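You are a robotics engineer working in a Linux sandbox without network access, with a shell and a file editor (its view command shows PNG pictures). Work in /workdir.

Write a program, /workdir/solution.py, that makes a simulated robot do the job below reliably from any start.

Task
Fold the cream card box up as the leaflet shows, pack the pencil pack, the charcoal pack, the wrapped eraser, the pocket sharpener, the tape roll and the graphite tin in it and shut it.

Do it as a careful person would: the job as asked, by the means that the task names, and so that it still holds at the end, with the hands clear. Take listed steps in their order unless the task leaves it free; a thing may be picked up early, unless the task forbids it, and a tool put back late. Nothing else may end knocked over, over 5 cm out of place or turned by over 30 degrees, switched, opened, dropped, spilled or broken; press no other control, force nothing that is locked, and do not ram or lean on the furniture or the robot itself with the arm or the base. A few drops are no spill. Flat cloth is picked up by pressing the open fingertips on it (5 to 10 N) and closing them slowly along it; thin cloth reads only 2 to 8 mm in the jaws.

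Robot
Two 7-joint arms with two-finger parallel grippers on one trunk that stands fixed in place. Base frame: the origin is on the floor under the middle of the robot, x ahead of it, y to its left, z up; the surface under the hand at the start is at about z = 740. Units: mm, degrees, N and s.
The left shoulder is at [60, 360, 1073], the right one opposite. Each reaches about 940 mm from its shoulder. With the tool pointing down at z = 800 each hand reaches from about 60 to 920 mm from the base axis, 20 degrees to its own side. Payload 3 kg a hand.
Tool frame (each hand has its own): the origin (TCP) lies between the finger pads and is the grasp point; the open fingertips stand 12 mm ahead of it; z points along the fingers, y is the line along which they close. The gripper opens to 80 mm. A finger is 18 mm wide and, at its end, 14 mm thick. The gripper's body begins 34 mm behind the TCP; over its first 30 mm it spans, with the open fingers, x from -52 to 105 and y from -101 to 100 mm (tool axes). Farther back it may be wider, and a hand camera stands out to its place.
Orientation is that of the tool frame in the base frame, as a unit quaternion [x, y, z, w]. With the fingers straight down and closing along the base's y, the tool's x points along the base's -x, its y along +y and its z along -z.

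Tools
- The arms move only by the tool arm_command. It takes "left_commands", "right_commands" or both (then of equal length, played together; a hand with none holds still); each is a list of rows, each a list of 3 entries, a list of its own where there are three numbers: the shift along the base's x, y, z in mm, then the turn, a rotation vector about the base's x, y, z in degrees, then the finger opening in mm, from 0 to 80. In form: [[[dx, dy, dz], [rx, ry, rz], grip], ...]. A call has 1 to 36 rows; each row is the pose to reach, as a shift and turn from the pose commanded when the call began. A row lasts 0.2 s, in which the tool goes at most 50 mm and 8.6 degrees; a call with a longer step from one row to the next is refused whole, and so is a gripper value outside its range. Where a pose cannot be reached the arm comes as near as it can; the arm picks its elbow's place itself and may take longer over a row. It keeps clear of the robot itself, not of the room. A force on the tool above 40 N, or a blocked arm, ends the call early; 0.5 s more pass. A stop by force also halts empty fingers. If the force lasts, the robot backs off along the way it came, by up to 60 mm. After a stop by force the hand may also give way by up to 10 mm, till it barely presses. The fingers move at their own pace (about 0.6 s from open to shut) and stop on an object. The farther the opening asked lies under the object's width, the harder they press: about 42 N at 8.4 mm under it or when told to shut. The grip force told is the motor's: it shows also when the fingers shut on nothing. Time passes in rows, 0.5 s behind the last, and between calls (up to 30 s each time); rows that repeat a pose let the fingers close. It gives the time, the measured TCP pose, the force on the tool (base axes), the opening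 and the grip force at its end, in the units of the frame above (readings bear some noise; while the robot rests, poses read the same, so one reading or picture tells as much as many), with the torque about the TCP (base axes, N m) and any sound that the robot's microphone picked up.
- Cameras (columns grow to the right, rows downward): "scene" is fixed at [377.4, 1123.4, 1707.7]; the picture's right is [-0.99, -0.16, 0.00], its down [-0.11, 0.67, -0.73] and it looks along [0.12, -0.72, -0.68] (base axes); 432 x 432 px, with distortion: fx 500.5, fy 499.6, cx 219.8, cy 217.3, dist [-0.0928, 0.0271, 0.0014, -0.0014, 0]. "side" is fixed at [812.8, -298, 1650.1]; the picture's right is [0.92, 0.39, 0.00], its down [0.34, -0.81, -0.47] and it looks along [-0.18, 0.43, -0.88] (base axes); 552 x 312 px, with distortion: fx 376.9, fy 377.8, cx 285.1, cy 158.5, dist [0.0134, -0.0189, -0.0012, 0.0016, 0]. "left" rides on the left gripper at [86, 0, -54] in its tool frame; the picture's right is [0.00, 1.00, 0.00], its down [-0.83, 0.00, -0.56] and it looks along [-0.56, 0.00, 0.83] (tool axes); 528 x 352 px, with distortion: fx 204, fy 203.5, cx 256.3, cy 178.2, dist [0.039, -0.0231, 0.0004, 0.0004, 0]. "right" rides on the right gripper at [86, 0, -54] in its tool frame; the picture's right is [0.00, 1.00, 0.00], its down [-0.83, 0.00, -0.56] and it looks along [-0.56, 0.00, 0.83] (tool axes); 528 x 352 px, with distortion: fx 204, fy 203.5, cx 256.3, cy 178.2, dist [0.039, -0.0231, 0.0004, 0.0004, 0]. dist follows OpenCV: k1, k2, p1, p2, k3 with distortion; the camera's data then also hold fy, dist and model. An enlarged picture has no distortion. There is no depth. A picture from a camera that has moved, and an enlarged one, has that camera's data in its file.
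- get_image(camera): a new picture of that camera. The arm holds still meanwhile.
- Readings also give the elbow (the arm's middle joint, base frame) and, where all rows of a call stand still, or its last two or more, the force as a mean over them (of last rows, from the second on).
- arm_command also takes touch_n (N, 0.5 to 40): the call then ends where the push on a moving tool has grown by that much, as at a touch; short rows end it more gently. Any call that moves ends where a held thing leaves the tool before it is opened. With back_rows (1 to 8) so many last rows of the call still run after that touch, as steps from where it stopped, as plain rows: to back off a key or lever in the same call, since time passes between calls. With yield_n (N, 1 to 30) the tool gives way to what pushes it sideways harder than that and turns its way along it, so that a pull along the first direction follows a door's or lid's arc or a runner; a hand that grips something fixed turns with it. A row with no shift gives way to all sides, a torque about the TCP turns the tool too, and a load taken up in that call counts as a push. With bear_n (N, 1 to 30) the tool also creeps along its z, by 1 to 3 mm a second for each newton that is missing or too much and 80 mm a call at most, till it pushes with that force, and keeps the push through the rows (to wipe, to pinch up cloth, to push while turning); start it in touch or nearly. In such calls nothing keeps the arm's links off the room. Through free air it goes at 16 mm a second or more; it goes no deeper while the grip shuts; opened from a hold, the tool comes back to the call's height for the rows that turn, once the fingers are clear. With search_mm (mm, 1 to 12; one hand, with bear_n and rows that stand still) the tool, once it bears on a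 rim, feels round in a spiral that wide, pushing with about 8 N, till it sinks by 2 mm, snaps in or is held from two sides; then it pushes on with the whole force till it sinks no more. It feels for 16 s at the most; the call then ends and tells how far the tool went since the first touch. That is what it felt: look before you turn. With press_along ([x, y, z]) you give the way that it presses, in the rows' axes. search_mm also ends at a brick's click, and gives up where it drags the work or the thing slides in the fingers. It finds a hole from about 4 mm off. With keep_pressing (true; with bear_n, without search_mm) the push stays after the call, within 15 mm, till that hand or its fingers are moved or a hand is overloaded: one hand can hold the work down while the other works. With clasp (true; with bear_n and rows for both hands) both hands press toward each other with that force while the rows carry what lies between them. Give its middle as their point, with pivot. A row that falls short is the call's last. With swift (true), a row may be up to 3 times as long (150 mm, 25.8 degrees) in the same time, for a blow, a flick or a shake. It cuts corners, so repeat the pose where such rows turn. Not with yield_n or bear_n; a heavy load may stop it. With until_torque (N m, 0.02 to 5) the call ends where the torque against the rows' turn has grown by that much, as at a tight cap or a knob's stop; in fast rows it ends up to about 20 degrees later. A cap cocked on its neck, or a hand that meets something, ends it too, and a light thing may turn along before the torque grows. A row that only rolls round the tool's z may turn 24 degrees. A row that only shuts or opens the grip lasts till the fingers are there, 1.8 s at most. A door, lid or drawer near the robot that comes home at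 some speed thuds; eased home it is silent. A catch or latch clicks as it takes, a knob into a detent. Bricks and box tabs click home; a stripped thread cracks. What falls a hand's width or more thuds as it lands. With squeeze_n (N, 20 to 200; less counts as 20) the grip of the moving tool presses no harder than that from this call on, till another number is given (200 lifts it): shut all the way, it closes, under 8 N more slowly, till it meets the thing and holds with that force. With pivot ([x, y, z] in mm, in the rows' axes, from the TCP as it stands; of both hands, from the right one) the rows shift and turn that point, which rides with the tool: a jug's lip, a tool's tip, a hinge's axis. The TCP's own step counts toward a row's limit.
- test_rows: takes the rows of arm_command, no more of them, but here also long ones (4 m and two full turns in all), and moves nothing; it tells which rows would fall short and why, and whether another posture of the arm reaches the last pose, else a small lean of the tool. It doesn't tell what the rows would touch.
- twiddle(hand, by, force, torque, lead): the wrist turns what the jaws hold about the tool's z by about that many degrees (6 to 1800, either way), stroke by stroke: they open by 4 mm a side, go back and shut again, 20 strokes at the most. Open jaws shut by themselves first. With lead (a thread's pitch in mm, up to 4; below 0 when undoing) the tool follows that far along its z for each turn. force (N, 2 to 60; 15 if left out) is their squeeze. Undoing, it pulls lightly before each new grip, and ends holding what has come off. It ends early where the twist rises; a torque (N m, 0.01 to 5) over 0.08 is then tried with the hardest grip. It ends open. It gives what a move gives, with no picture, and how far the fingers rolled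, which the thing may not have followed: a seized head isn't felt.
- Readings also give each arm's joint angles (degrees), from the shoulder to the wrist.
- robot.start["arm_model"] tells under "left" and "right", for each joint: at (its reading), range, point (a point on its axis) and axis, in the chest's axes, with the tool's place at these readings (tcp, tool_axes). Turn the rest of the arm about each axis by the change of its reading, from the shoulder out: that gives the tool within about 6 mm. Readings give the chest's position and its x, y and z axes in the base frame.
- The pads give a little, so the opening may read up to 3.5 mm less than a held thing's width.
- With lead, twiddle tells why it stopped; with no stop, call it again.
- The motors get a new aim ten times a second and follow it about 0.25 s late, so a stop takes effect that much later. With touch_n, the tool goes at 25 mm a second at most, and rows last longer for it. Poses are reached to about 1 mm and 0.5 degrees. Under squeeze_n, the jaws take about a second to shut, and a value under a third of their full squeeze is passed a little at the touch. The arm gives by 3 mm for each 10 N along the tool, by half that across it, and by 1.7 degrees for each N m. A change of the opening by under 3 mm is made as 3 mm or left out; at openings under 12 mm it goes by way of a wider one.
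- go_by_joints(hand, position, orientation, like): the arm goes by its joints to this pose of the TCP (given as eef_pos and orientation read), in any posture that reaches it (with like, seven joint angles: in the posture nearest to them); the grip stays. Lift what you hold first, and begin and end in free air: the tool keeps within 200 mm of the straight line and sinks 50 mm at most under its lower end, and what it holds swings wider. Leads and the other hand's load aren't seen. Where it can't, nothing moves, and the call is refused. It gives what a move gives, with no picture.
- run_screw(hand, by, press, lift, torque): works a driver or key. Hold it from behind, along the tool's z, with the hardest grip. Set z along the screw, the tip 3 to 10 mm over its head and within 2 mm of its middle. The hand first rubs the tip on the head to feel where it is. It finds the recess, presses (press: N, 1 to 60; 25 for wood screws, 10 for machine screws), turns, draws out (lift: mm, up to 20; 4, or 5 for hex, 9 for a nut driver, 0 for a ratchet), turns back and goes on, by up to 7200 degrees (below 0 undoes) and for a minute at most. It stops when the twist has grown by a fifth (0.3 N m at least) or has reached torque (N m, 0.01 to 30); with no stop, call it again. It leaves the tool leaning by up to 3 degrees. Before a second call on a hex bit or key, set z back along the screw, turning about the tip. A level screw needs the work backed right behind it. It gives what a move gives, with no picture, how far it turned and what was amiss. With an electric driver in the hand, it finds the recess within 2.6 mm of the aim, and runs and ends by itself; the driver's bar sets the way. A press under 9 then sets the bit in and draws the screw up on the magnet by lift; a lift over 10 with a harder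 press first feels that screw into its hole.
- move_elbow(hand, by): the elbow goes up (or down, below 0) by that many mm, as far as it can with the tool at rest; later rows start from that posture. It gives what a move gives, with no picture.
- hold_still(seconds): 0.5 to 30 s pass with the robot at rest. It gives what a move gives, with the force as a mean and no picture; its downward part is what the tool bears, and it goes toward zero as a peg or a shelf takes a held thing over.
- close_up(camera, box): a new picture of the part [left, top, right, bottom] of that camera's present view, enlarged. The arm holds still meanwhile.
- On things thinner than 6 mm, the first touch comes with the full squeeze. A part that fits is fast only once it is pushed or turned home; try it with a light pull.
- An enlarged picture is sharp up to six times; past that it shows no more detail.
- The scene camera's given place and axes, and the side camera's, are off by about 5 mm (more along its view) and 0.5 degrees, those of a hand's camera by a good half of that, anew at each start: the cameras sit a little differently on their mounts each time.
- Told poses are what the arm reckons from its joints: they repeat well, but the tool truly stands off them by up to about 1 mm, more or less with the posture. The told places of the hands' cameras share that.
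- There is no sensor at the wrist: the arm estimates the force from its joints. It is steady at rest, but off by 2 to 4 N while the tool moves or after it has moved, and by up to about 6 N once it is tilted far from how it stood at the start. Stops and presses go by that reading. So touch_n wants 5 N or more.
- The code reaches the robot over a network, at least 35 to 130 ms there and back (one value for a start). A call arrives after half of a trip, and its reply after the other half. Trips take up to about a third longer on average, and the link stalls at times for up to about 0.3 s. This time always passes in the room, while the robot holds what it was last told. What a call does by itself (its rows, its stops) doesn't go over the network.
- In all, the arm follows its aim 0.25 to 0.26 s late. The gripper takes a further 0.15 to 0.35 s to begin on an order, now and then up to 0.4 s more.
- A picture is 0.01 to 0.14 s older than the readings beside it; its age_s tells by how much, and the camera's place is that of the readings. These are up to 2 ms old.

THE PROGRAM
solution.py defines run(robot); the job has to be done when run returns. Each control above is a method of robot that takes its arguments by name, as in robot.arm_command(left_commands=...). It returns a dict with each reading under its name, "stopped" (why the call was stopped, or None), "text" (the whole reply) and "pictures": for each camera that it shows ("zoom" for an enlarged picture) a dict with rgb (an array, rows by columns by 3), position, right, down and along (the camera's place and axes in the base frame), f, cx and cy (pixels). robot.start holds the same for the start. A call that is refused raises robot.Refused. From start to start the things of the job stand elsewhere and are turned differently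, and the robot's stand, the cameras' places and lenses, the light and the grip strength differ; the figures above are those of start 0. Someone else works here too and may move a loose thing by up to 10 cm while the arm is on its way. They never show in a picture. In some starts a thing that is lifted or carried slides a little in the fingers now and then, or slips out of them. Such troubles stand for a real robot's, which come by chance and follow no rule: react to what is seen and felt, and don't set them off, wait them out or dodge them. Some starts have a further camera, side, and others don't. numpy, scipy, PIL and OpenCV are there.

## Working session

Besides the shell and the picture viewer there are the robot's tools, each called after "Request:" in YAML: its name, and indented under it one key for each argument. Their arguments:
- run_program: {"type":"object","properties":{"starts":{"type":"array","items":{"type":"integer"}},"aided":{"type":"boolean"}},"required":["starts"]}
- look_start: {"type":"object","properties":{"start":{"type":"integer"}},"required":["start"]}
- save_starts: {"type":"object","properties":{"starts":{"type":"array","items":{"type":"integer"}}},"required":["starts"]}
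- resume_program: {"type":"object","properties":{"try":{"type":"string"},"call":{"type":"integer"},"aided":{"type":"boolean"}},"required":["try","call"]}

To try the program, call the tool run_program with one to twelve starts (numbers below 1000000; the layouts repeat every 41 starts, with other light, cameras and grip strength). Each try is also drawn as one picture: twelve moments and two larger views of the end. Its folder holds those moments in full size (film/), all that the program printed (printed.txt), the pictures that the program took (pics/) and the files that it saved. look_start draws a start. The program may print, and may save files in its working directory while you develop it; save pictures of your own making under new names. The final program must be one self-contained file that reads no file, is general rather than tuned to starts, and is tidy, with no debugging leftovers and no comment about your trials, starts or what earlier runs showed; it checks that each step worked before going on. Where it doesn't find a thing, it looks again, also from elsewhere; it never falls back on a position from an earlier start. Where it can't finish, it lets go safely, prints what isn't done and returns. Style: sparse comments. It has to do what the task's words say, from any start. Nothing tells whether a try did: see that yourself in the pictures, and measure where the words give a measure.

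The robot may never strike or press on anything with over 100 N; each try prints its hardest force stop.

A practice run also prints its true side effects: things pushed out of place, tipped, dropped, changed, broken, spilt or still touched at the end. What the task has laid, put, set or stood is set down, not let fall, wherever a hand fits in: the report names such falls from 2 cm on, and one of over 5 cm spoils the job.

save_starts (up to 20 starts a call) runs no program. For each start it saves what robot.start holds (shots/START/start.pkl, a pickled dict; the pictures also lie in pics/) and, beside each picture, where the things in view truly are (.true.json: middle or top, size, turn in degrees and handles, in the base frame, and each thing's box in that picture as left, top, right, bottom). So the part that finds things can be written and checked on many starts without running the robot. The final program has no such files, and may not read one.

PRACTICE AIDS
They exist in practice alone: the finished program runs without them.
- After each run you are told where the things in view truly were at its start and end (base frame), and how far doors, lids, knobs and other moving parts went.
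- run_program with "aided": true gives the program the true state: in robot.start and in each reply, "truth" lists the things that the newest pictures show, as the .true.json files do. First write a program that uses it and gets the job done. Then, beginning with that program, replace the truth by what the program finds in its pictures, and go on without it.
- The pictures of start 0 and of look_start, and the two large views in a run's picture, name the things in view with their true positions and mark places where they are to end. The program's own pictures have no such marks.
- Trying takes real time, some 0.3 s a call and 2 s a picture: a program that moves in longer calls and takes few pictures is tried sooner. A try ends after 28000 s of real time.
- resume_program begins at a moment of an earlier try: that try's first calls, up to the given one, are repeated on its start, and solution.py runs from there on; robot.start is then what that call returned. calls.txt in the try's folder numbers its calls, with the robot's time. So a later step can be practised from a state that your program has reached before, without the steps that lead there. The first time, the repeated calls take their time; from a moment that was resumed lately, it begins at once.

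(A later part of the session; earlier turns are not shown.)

View /tmp/m.png

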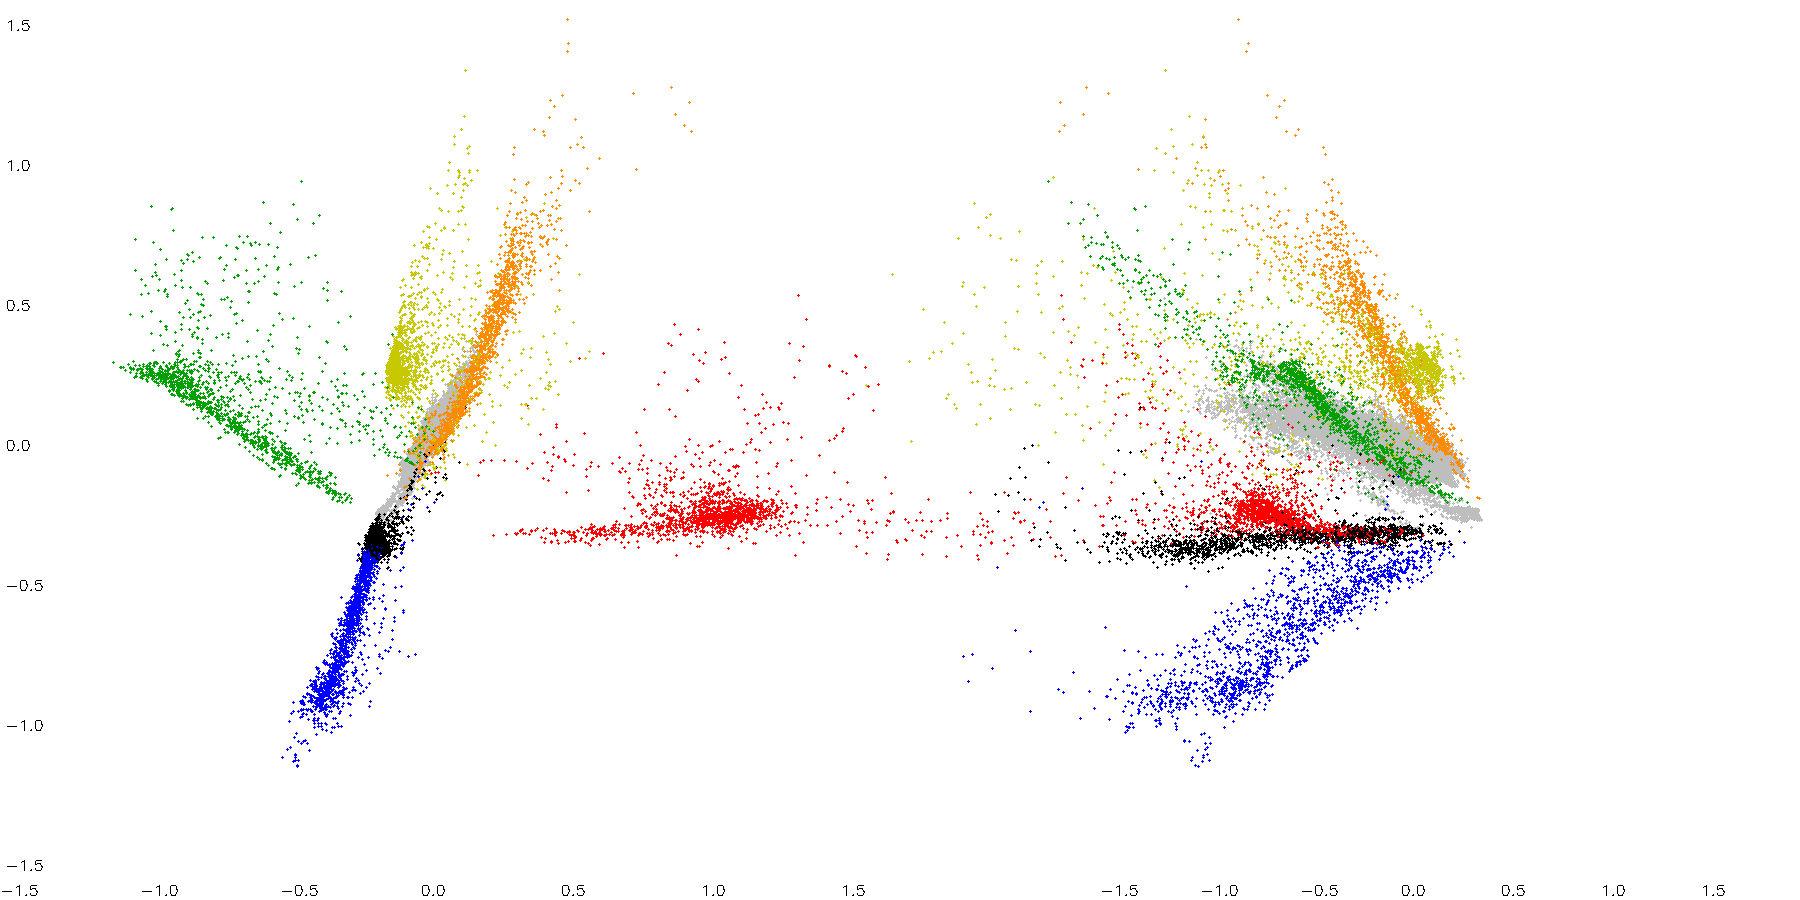

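```bash
cd /workdir && ls -la . prog exp && cat prog/a_geo.py
```

```text
.:
total 136
drwxr-xr-x  8 agent agent  4096 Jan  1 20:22 .
drwxr-xr-x 22 root  root   4096 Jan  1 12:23 ..
-rw-r--r--  1 agent agent  2299 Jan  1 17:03 arm.py
drwxr-xr-x  2 agent agent  4096 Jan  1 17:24 exp
-rw-r--r--  1 agent agent  1374 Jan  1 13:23 geo.py
-rw-r--r--  1 agent agent   106 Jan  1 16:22 last.sh
-rw-r--r--  1 agent agent    76 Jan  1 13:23 lib0.py
-rw-r--r--  1 agent agent   423 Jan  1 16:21 mk.py
-rw-r--r--  1 agent agent   724 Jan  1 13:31 mont.py
-rw-r--r--  1 agent agent   391 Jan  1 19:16 off.py
-rw-r--r--  1 agent agent  1804 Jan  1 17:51 packopt.py
drwxr-xr-x  2 agent agent  4096 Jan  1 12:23 pics
drwxr-xr-x  2 agent agent  4096 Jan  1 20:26 prog
drwxr-xr-x 57 agent agent  4096 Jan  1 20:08 runs
drwxr-xr-x 42 agent agent  4096 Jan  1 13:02 shots
-rw-r--r--  1 agent agent 42111 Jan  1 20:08 solution.py
drwxr-xr-x  3 agent agent  4096 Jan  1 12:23 start0
-rw-r--r--  1 agent agent  1470 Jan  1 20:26 t_.py
-rw-r--r--  1 agent agent   602 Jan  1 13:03 tools_summ.py
-rw-r--r--  1 agent agent  1203 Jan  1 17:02 topv.py
-rw-r--r--  1 agent agent  1386 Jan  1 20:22 vt.py

exp:
total 80
drwxr-xr-x 2 agent agent  4096 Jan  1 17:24 .
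drwxr-xr-x 8 agent agent  4096 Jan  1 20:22 ..
-rw-r--r-- 1 agent agent  1010 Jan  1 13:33 e1.py
-rw-r--r-- 1 agent agent  1801 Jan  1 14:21 e2.py
-rw-r--r-- 1 agent agent   800 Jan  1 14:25 e3.py
-rw-r--r-- 1 agent agent   581 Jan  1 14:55 e4.py
-rw-r--r-- 1 agent agent   158 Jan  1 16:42 e5.py
-rw-r--r-- 1 agent agent   221 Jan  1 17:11 e6.py
-rw-r--r-- 1 agent agent    47 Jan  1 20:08 e7.py
-rw-r--r-- 1 agent agent  5134 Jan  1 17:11 kin.py
-rw-r--r-- 1 agent agent  6412 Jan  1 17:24 lib.py
-rw-r--r-- 1 agent agent  4533 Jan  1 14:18 model.py
-rw-r--r-- 1 agent agent 18444 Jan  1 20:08 steps.py

prog:
total 40
drwxr-xr-x 2 agent agent  4096 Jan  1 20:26 .
drwxr-xr-x 8 agent agent  4096 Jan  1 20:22 ..
-rw-r--r-- 1 agent agent  6233 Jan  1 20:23 a_geo.py
-rw-r--r-- 1 agent agent  9052 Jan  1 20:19 b_see.py
-rw-r--r-- 1 agent agent 10842 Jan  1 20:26 d_arm.py
"""Fold the card box as its leaflet shows, pack the six goods and shut it.

Box frame: origin on the table under the middle of the base, +y toward the lid,
+x toward the box's right side. A hand pose is (fingertip point, rotation, opening).
"""
import itertools

import cv2
import numpy as np
from scipy.spatial.transform import Rotation

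HANDS = ('left', 'right')
OTHER = {'left': 'right', 'right': 'left'}
SIDE = {-1: 'left', 1: 'right'}
END = {-1: 'front', 1: 'back'}
TIP = np.array([0.0, 0.0, 12.0])
CARD = 2.6
MID = CARD / 2


class Trouble(Exception):
    """A step did not go as planned."""


def vec(*values):
    return np.array(values, float)


def sin(a):
    return np.sin(np.radians(a))


def cos(a):
    return np.cos(np.radians(a))


def wrap(a, period=360):
    return (a + period / 2) % period - period / 2


def norm(v):
    return np.linalg.norm(v, axis=-1)


def turn(rotvec):
    return cv2.Rodrigues(np.radians(np.asarray(rotvec, float)))[0]


def rotvec(matrix):
    return Rotation.from_matrix(matrix).as_rotvec(degrees=True)


def rx(a):
    return turn((a, 0, 0))


def ry(a):
    return turn((0, a, 0))


def rz(a):
    return turn((0, 0, a))


def tool(yaw, lean=0):
    """Fingers down, camera toward yaw; lean moves the wrist to the camera's side."""
    return rz(yaw) @ ry(lean) @ rx(180)


def shifted(pose, x=0, y=0, z=0):
    return (pose[0] + vec(x, y, z), *pose[1:])


def opened(pose, opening):
    return (pose[0], pose[1], opening)


def flipped(path):
    return [(p, r @ rz(180), g) for p, r, g in path]


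def either_way(path):
    return [path, flipped(path)]


def corners(xs, ys, zs):
    return np.array(list(itertools.product(xs, ys, zs)), float)


# ---------------------------------------------------------------- the box

class Panel:
    def __init__(self, parent, pivot, axis, outline):
        self.parent, self.pivot, self.axis = parent, vec(*pivot, MID), vec(*axis, 0)
        self.outline = np.array(outline, float)
        run = np.roll(self.outline, -1, 0) - self.outline
        self.normals = np.c_[run[:, 1], -run[:, 0]] / norm(run)[:, None]
        self.normals *= np.sign(self.normals[0] @ (self.outline[0] - self.outline.mean(0)))
        self.offsets = (self.normals * self.outline).sum(1)
        self.rim = np.array([(*(p + d * u), *n) for p, d, n in zip(self.outline, run, self.normals)
                             for k in [max(1, round(norm(d) / 5))] for u in (np.arange(k) + .5) / k])

    def holds(self, xy):
        return (xy @ self.normals.T - self.offsets).max(-1) < 0


def make_panels():
    def whole(half):
        return half + [(-x, y) for x, y in half[::-1]]

    panels = {
        'base': Panel(None, (0, 0), (1, 0), whole([(101.5, -76.5), (101.5, 76.5)])),
        'front wall': Panel('base', (0, -76.5), (-1, 0), whole([(102.5, -76.5), (102.5, -123.6)])),
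        'wall top': Panel('front wall', (0, -123.6), (-1, 0), whole([(98.5, -123.6), (98.5, -130.3)])),
        'inner wall': Panel('wall top', (0, -130.3), (-1, 0), whole([(98.5, -130.3), (96, -175.2)])),
        'back wall': Panel('base', (0, 76.5), (1, 0), whole([(102, 76.5), (102, 123.6)])),
        'lid': Panel('back wall', (0, 123.6), (1, 0), whole([(97.5, 123.6), (97.5, 266.8)])),
        'flap': Panel('lid', (0, 266.8), (1, 0), whole([(92, 266.8), (81, 305.5)])),
    }
    for m, name in SIDE.items():
        for part, parent, (x, y), axis, outline in (
                ('side', 'base', (101.5, 0), (0, -m),
                 [(101.5, -73.2), (148.5, -73.2), (148.5, 73.2), (101.5, 73.2)]),
                ('front ear', f'{name} side', (125, -73.2), (-1, 0),
                 [(104.5, -73.2), (146.8, -73.2), (146.8, -112), (137, -132.8), (104.5, -132.8)]),
                ('back ear', f'{name} side', (125, 73.2), (1, 0),
                 [(104.5, 73.2), (146.8, 73.2), (146.8, 107), (137, 128), (104.5, 128)]),
                ('tab', 'inner wall', (56, -175.2), (-1, 0),
                 [(39.5, -175.2), (72.5, -175.2), (72.5, -178), (39.5, -178)]),
                ('wing', 'lid', (96.8, 195), (0, -m),
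                 [(96.8, 130), (104, 131.5), (113, 136), (122, 146), (136.2, 172), (136.2, 245), (96.8, 260)])):
            panels[f'{name} {part}'] = Panel(parent, (m * x, y), axis, [(m * u, v) for u, v in outline])
    return panels


PANELS = make_panels()
NAMES = list(PANELS)
RIM = np.vstack([p.rim for p in PANELS.values()])
RIM_PANEL = np.concatenate([[i] * len(p.rim) for i, p in enumerate(PANELS.values())])


def hinged(folds):
    """Rotation and shift of each panel in the box frame, for fold angles by name."""
    frames = {'base': (np.eye(3), np.zeros(3))}
    for name in NAMES[1:]:
        panel = PANELS[name]
        r, t = frames[panel.parent]
        if folds.get(name):
            fold = turn(panel.axis * folds[name])
            r, t = r @ fold, r @ (panel.pivot - fold @ panel.pivot) + t
        frames[name] = r, t
    return frames


def on_panel(folds, name, point, rotation, opening):
    """A hand pose given in a panel's flat coordinates, carried along by the folds."""
    r, t = hinged(folds)[name]
    return r @ point + t, r @ rotation, opening


class Box:
    def __init__(self, place, table, folds=()):
        self.place, self.table, self.folds = vec(*place), table, dict(folds)
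        self.origin, self.axes = vec(*place[:2], table), rz(place[2])

    def at(self, place):
        return Box(place, self.table, self.folds)

    def folded(self, folds):
        return Box(self.place, self.table, {**self.folds, **folds})

    def world(self, points):
        return np.asarray(points, float) @ self.axes.T + self.origin

    def local(self, points):
        return (np.asarray(points, float) - self.origin) @ self.axes

    def tcp(self, pose):
        r = self.axes @ pose[1]
        return self.world(pose[0]) - r @ TIP, r

    def frames(self):
        frames = hinged(self.folds).values()
        return self.axes @ np.array([r for r, _ in frames]), self.world([t for _, t in frames])

    def rim(self):
        """Points along the edges of all panels, in the box frame."""
        r, t = Box((0, 0, 0), 0, self.folds).frames()
        return np.einsum('nij,nj->ni', r[RIM_PANEL, :, :2], RIM[:, :2]) + t[RIM_PANEL]
```

```bash
cd /workdir && cat prog/b_see.py prog/d_arm.py
```

```text
# ---------------------------------------------------------------- seeing

def finger_points(side, opening):
    inner = side * opening / 2
    return np.vstack([corners((-9, 9), (inner, inner + side * 14.3), (0, -19)),
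                      corners((-10.5, 10.5), (inner + side, inner + side * 25.5), (-35, -46))])


class View:
    """One picture of a hand camera; trim corrects the camera's told place and axes."""

    def __init__(self, picture, hand, tip, rotation, opening, trim):
        self.hand = hand
        self.rgb = cv2.GaussianBlur(np.asarray(picture['rgb'], np.float32), (0, 0), .7) + 5
        self.warmth = np.log(self.rgb[..., 0] / self.rgb[..., 2])
        self.told = vec(*picture['position']), np.array([picture[k] for k in ('right', 'down', 'along')])
        self.focal = vec(picture['f'], picture.get('fy', picture['f']))
        self.centre = vec(picture['cx'], picture['cy'])
        self.dist = list(picture.get('dist', [0] * 5))
        self.set_trim(trim)
        hidden = np.zeros(self.warmth.shape, np.uint8)
        for side in (-1, 1):
            self.paint(hidden, finger_points(side, opening) @ rotation.T + tip)
        hidden[[0, -1]] = hidden[:, [0, -1]] = hidden[-22:] = 1
        self.free = 1 - cv2.dilate(hidden, np.ones((9, 9), np.uint8))

    def set_trim(self, trim):
        self.origin = self.told[0] + trim[:3] @ self.told[1]
        self.axes = turn(trim[3:]) @ self.told[1]

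    def project(self, points):
        q = (points - self.origin) @ self.axes.T
        depth = np.maximum(q[..., 2], 1)
        x, y = q[..., 0] / depth, q[..., 1] / depth
        k1, k2, p1, p2, k3 = self.dist
        r = np.minimum(x * x + y * y, 2.6)
        lens = np.stack([x * k + 2 * p1 * x * y + p2 * (r + 2 * x * x),
                         y * k + 2 * p2 * x * y + p1 * (r + 2 * y * y)], -1)
        return np.clip(lens * self.focal + self.centre, -3000, 3000)

    def paint(self, mask, points):
        hull = cv2.convexHull(np.round(self.project(points) * 16).astype(np.int32))
        return cv2.fillConvexPoly(mask, hull, 1, shift=4)

    def sees(self, uv):
        return sample(self.free, uv, cv2.INTER_NEAREST) > 0


def sample(image, uv, method=cv2.INTER_LINEAR):
    grid = uv.astype(np.float32).reshape(-1, uv.shape[-2] if uv.ndim > 2 else 1, 2)
    return cv2.remap(image, grid, None, method).reshape(uv.shape[:-1] + image.shape[2:])


class Edges:
    """Rim points where a pale face of the box borders on the warmer table or on a cut edge."""

    def __init__(self, box, view, anywhere=False):
        r, t = box.frames()
        eye = np.einsum('kji,kj->ki', r, view.origin - t)
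        self.panel = RIM_PANEL
        self.flat = np.c_[RIM[:, :2], np.where(eye[RIM_PANEL, 2] > MID, CARD, 0)]
        points = self.points(box)
        outward = np.einsum('nij,nj->ni', r[RIM_PANEL, :, :2], RIM[:, 2:])
        uv = view.project(points)
        run = view.project(points + np.cross(r[RIM_PANEL, :, 2], outward)) - uv
        normal = run[:, ::-1] * (1, -1) / (norm(run)[:, None] + 1e-9)
        normal *= np.sign(((view.project(points + outward) - uv) * normal).sum(1))[:, None]
        ray = points - view.origin
        pixel = norm(ray) / view.focal[0]
        step = normal @ view.axes[:2] * pixel[:, None]

        def gap_to_card(rays):
            gaps = np.full(len(rays), np.inf)
            for k, panel in enumerate(PANELS.values()):
                d = rays @ r[k]
                s = (MID - eye[k, 2]) / np.where(d[:, 2] == 0, 1e-9, d[:, 2])
                hit = panel.holds(eye[k, :2] + s[:, None] * d[:, :2]) & (s > 0) & (RIM_PANEL != k)
                gaps[hit] = np.minimum(gaps, (s - 1) * norm(rays))[hit]
            return gaps

        behind = gap_to_card(ray + 3 * step)
        cut_shows = -(outward * ray).sum(1) / norm(ray) * CARD > .7 * pixel
        keep = (gap_to_card(ray - step) > -3) & (norm(run) * pixel > .35)
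        keep &= np.isinf(behind) | (cut_shows & (behind > 12) & (gap_to_card(ray + .5 * step) > 12))
        if not anywhere:
            keep &= view.sees(uv)
        self.view, self.panel, self.flat = view, RIM_PANEL[keep], self.flat[keep]
        self.uv, self.normal, self.outward = uv[keep], normal[keep], outward[keep]

    def points(self, box):
        r, t = box.frames()
        return np.einsum('nij,nj->ni', r[self.panel], self.flat) + t[self.panel]

    def search(self, reach):
        """Offset in pixels and strength of the best rise in warmth near each point."""
        if not len(self.uv):
            return np.zeros(0), np.zeros(0)
        s = np.arange(-reach - 1.5, reach + 1.6, .5)
        line = self.uv[:, None] + s[:, None] * self.normal[:, None]
        aside = self.normal[:, None, ::-1] * (1.5, -1.5)
        profile = sum(sample(self.view.warmth, line + k * aside) for k in (-1, 0, 1)) / 3
        seen = self.view.sees(line)
        rise, s = (profile[:, 4:] - profile[:, :-4]) * (seen[:, 4:] & seen[:, :-4]), s[2:-2]
        best = 1 + np.argmax((np.tanh(rise / .25) * (1 - .4 * (s / reach) ** 2))[:, 1:-1], 1)
        a, b, c = (rise[np.arange(len(best)), best + k] for k in (-1, 0, 1))
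        peak = (b >= a) & (b >= c)
        return s[best] + .25 * (c - a) / np.maximum(2 * b - a - c, 1e-6) * peak, b * peak


def support(box, views, names=NAMES):
    """How many edge points of these panels the pictures bear out, and how many are in view."""
    found = total = 0
    for view in views:
        edges = Edges(box, view)
        offset, strength = edges.search(2)
        mine = np.isin(edges.panel, [NAMES.index(n) for n in names])
        found += (np.clip(strength / .04 - .5, 0, 1) * np.clip(2 - abs(offset), 0, 1))[mine].sum()
        total += mine.sum()
    return found, total


def refine(box, views, loose=None, trims=None, reaches=(7, 4, 2.5, 2, 2)):
    """Fit the box's place, the loose folds {name: spread} and the camera trims to the edges."""
    loose, trims = loose or {}, trims or {}
    start = np.r_[box.place, [box.folds.get(n, 0) for n in loose], np.zeros(6 * len(trims))]
    spread = np.r_[20, 20, 5, list(loose.values()), [2, 2, 3, .25, .25, .25] * len(trims)]
    first = 3 + len(loose)

    def state(x):
        for i, hand in enumerate(trims):
            trims[hand] = x[first + 6 * i:first + 6 * i + 6]
        for view in views:
            if view.hand in trims:
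                view.set_trim(trims[view.hand])
        return box.at(x[:3]).folded(dict(zip(loose, x[3:first])))

    def across(sets, x):
        now = state(x)
        return np.concatenate([((e.view.project(e.points(now)) - e.uv) * e.normal).sum(1) for e in sets])

    x = np.r_[start[:first], *trims.values()]
    for reach in reaches:
        now = state(x)
        sets = [Edges(now, view) for view in views]
        offset, strength = np.hstack([e.search(reach) for e in sets])
        slope = np.stack([across(sets, x + .05 * d) / .05 for d in np.eye(len(x))], 1)
        change = np.zeros(len(x))
        for scale in (reach, reach / 2, reach / 4):
            weight = np.clip(strength / .08 - .3, 0, 1) / (1 + ((offset - slope @ change) / scale) ** 2) ** 2
            change = np.linalg.solve(slope.T * weight @ slope + np.diag(spread ** -2.),
                                     slope.T * weight @ offset + (start - x) / spread ** 2)
        x = x + change
    return state(x)


def scan(box, views, name, angles):
    """The fold angle, out of these, at which the pictures bear the box out best."""
    def merit(angle):
        found, total = support(box.folded({name: angle}), views)
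        return found - .35 * total
    return box.folded({name: max(angles, key=merit)})


def search_box(box, views, reach, turns, loose=None):
    """Look for the box within reach of its supposed place and at these further turns."""
    steps = np.arange(-reach, reach + 1, 12.)
    shifts = corners(steps, steps, [0])
    score = np.zeros((len(turns), len(shifts)))
    for view in views:
        edges = Edges(box, view, anywhere=True)
        every = len(edges.uv) // 70 + 1
        points, outward = edges.points(box)[::every] - box.origin, edges.outward[::every]
        warmth = cv2.GaussianBlur(view.warmth, (0, 0), 1.5)
        warmth[view.free == 0] = -9
        warmth[warmth == 0] = 1e-6
        for i, a in enumerate(turns):
            pale, warm = (sample(warmth, view.project((points + k * outward) @ rz(a).T + box.origin + shifts[:, None]),
                                 cv2.INTER_NEAREST) for k in (-9, 9))
            seen = (np.minimum(pale, warm) > -5) & (pale * warm != 0)
            score[i] += (np.clip(warm - pale, -.2, .2) * seen).sum(1)
    fits = []
    for _ in range(4):
        i, j = np.unravel_index(score.argmax(), score.shape)
        fits.append(refine(box.at(box.place + vec(*shifts[j, :2], turns[i])), views, loose, reaches=(10, 7, 4, 2.5, 2, 2)))
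        score[np.ix_(abs(wrap(turns - turns[i])) < 10, norm(shifts - shifts[j]) < 30)] = -np.inf
    return max(fits, key=lambda fit: np.dot(support(fit, views), (1, -.35)))


# ---------------------------------------------------------------- the arms

class Arm:
    """Kinematics of one arm, to choose postures in which a path can be run."""

    def __init__(self, start, hand):
        model, chest = start['arm_model'][hand], np.array(start['chest axes'])
        self.outward = 1 if hand == 'left' else -1
        self.points = np.array(model['point'] + [model['tcp']]) @ chest + start['chest position']
        self.axes = np.array(model['axis']) @ chest
        self.axes /= norm(self.axes)[:, None]
        self.cross = np.array([np.cross(np.eye(3), a) for a in self.axes])
        self.tool = (np.array(model['tool_axes']) @ chest).T
        self.zero = vec(*model['at'])
        self.low, self.high = np.array(model['range'], float).T
        self.low[[3, 5]] = 30, 0

    def forward(self, q):
        t = np.radians(q - self.zero)[:, None, None]
        steps = np.eye(3) + np.sin(t) * self.cross + (1 - np.cos(t)) * (self.cross @ self.cross)
        r, points, axes = np.eye(3), [self.points[0]], []
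        for i in range(7):
            axes.append(r @ self.axes[i])
            r = r @ steps[i]
            points.append(points[-1] + r @ (self.points[i + 1] - self.points[i]))
        return np.array(points), np.array(axes), r @ self.tool

    def follow(self, q, position, rotation, free=1):
        """The joints after going to a pose with the least motion, as rows do; None if out of reach."""
        for _ in range(50):
            points, axes, r = self.forward(q)
            error = np.r_[position - points[7], 300 * cv2.Rodrigues(rotation @ r.T)[0].ravel()]
            if norm(error) < 3:
                return q
            jacobian = np.c_[np.cross(axes, points[7] - points[:7]), 300 * axes].T * free
            q = q + np.degrees(jacobian.T @ np.linalg.solve(jacobian @ jacobian.T + 100 * np.eye(6),
                                                            error * min(1, 80 / norm(error))))
        return None

    def posture(self, position, rotation, swivel):
        x, y = (position - self.points[0])[:2]
        q = vec(-np.degrees(np.arctan2(self.outward * y, x)) - .7 * swivel, 30, swivel, 110, 0, 45, 0)
        _, axes, r = self.forward(q)
        twist = r.T @ rotation
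        q[6] = np.degrees(np.arctan2(twist[1, 0] - twist[0, 1], twist[0, 0] + twist[1, 1])) * np.sign(axes[6] @ r[:, 2])
        q = self.follow(q, position, rotation, vec(1, 1, 0, 1, 1, 1, 1))
        if q is not None:
            middle = (self.low[6] + self.high[6]) / 2
            q[6] = middle + wrap(q[6] - middle)
        return q

    def room(self, q):
        return np.minimum(q - self.low, self.high - q).min()

    def balls(self, q, gripper=False):
        """Spheres (x, y, z, radius) round the forearm and the wrist."""
        points, axes, r = self.forward(q)
        wrist, flange, z, side = points[5], points[6], r[:, 2], -self.outward * axes[5]
        ahead = axes[4] * np.sign(axes[4] @ (points[4] - points[3]))
        rods = [(wrist - 10 * side, wrist + 80 * side, 50), (wrist + 85 * side, wrist + 60 * side - 190 * ahead, 38),
                (wrist - 200 * ahead, wrist - 390 * ahead, 62), (flange - 150 * z, flange - 20 * z, 72),
                (wrist, flange - 107 * z, 48)]
        if gripper:
            rods.append((points[7] - 50 * z, points[7] - 80 * z, 110))
        u = np.linspace(0, 1, 6)[:, None]
        return np.vstack([np.c_[a + (b - a) * u, np.full(6, radius)] for a, b, radius in rods])


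def gap(a, b):
    return (norm(a[:, None, :3] - b[None, :, :3]) - a[:, None, 3] - b[None, :, 3]).min()


def hand_points(box, pose):
    """Outermost points of the fingers, the gripper's body and its camera, in the base frame."""
    points = np.vstack([finger_points(-1, pose[2]), finger_points(1, pose[2]),
                        corners((-21, 21), (-102, 102), (-52, -122)), corners((-52,), (-17, 17), (-57,)),
                        corners((87,), (-17, 17), (-46,)), corners((107,), (-17, 17), (-69,))])
    return box.world(points @ pose[1].T + pose[0])


class Way:
    """One hand's path with a posture for it; room is what the joints have left, in degrees."""

    def __init__(self, arm, box, index, path, swivel):
        self.index, self.path, self.room, self.balls = index, path, -99, []
        self.first = q = arm.posture(*box.tcp(path[0]), swivel)
        room = 99
        for pose in path:
            q = None if q is None else arm.follow(q, *box.tcp(pose))
            if q is None:
                return
            room = min(room, arm.room(q))
            self.balls.append(arm.balls(q))
        spheres = np.vstack(self.balls)
        swing = (arm.outward * spheres[:, 1] + spheres[:, 3]).max() - abs(arm.points[0, 1])
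        height = (spheres[:, 2] - spheres[:, 3]).min() - box.table
        self.room = min(room, height / 2, (170 - swing) / 3 if arm.outward < 0 else 99)
        self.merit = min(self.room, 16) - .03 * abs(swivel - 15)


def plan(arms, box, surround, **choices):
    """Choose one of each hand's paths and a posture for it. Returns (margin, {hand: Way})."""
    ways = {}
    for hand, paths in choices.items():
        ways[hand] = []
        for index, path in enumerate(paths):
            clear = surround.clearance(np.vstack([hand_points(box, pose) for pose in path]))
            for swivel in (0, 15, 30, 45) if clear > 0 else ():
                way = Way(arms[hand], box, index, path, swivel)
                if way.room > 0:
                    way.room = min(way.room, clear)
                    way.merit += min(clear, 16) - .5 * index / len(paths)
                    ways[hand].append(way)
    best = -np.inf, -99, {}
    for pair in itertools.product(*ways.values()):
        margin, merit = min(w.room for w in pair), sum(w.merit for w in pair)
        if len(pair) == 2:
            a, b = (w.balls for w in pair)
            apart = min(gap(a[min(i, len(a) - 1)], b[min(i, len(b) - 1)]) for i in range(max(len(a), len(b))))
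            margin, merit = min(margin, (apart - 4) / 2), merit + min(apart, 50) / 3
        merit += 3 * min(margin, 6)
        if merit > best[0]:
            best = merit, margin, dict(zip(ways, pair))
    return best[1:]


class Rig:
    """The robot, commanded by hand poses in the frame of the box."""

    def __init__(self, robot):
        self.robot, self.last = robot, robot.start
        self.arms = {hand: Arm(robot.start, hand) for hand in HANDS}
        self.trims = {hand: np.zeros(6) for hand in HANDS}
        self.box = Box((0, 0, 0), 740)
        self.aim = {hand: (*self.tcp(hand), 80) for hand in HANDS}

    def tcp(self, hand):
        return vec(*self.last[hand + '_eef_pos']), Rotation.from_quat(self.last[hand + '_orientation']).as_matrix()

    def joints(self, hand):
        return vec(*self.last[hand + '_joint angles'])

    def width(self, hand):
        return self.last[hand + '_grip_width']

    def force(self, hand):
        return vec(*(self.last.get(hand + '_mean force') or self.last[hand + '_wrist_force'])) @ self.box.axes

    def tip(self, hand):
        """Where the fingertips are."""
        position, r = self.tcp(hand)
        return self.box.local(position + r @ TIP)

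    def pose(self, hand):
        """The pose that the hand has been told."""
        position, r, opening = self.aim[hand]
        return self.box.local(position + r @ TIP), self.box.axes.T @ r, opening

    def resync(self, hands=HANDS):
        for hand in hands:
            self.aim[hand] = (*self.tcp(hand), self.aim[hand][2])

    def rows(self, paths, speed, spin):
        now, rows = {hand: self.pose(hand) for hand in paths}, {hand: [] for hand in paths}
        for i in range(max(map(len, paths.values()))):
            goal = {hand: path[min(i, len(path) - 1)] for hand, path in paths.items()}
            legs = {hand: (goal[hand][0] - p, rotvec(goal[hand][1] @ r.T)) for hand, (p, r, _) in now.items()}
            count = max(1, *(int(np.ceil(max(norm(d) / speed, norm(t) / spin) - 1e-6)) for d, t in legs.values()))
            for hand, (d, t) in legs.items():
                p, r, _ = now[hand]
                rows[hand] += [(*self.box.tcp((p + d * u, turn(t * u) @ r)), goal[hand][2])
                               for u in np.arange(1, count + 1) / count]
            now = goal
        return rows

    def move(self, paths, speed=35, spin=8, wait=0, may_stop=False, **options):
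        """Run {hand: pose or list of poses} at speed mm and spin degrees a row; False if stopped."""
        rows = self.rows({h: p if isinstance(p, list) else [p] for h, p in paths.items()}, speed, spin)
        rows = {hand: path + path[-1:] * wait for hand, path in rows.items()}
        for i in range(0, len(next(iter(rows.values()))), 36):
            commands = {}
            for hand, path in rows.items():
                p0, r0, _ = self.aim[hand]
                commands[hand + '_commands'] = [[(p - p0).tolist(), rotvec(r @ r0.T).tolist(), float(g)]
                                                for p, r, g in path[i:i + 36]]
            self.last = self.robot.arm_command(**commands, **options)
            self.aim.update({hand: path[i:i + 36][-1] for hand, path in rows.items()})
            if self.last['stopped']:
                self.resync()
                if may_stop or 'touch_n' in options:
                    return False
                raise Trouble(f"a move was stopped ({self.last['stopped']})")
            if 'out of reach' in self.last['text']:
                self.resync(rows)
                raise Trouble('a pose was out of reach')
        return True

    def grip(self, openings, wait=3, **options):
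        """Work the fingers; card that springs about in them may end a call early."""
        for _ in range(3):
            if self.move({hand: opened(self.pose(hand), g) for hand, g in openings.items()},
                         wait=wait, may_stop=True, **options):
                return
        raise Trouble('the fingers were stopped')

    def swing(self, hand, pose, like):
        """Go through free air by the joints."""
        position, r = self.box.tcp(pose)
        try:
            self.last = self.robot.go_by_joints(hand=hand, position=position.tolist(), like=like.tolist(),
                                                orientation=Rotation.from_matrix(r).as_quat().tolist())
        except self.robot.Refused as refusal:
            raise Trouble(f'a move was refused ({refusal})')
        self.resync(HANDS if self.last['stopped'] else [hand])
        if self.last['stopped']:
            raise Trouble(f"a move was stopped ({self.last['stopped']})")

    def view(self, hand):
        picture = self.robot.get_image(camera=hand)['pictures'][hand]
        position, r = self.tcp(hand)
        return View(picture, hand, position + r @ TIP, r, self.width(hand), self.trims[hand])
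```

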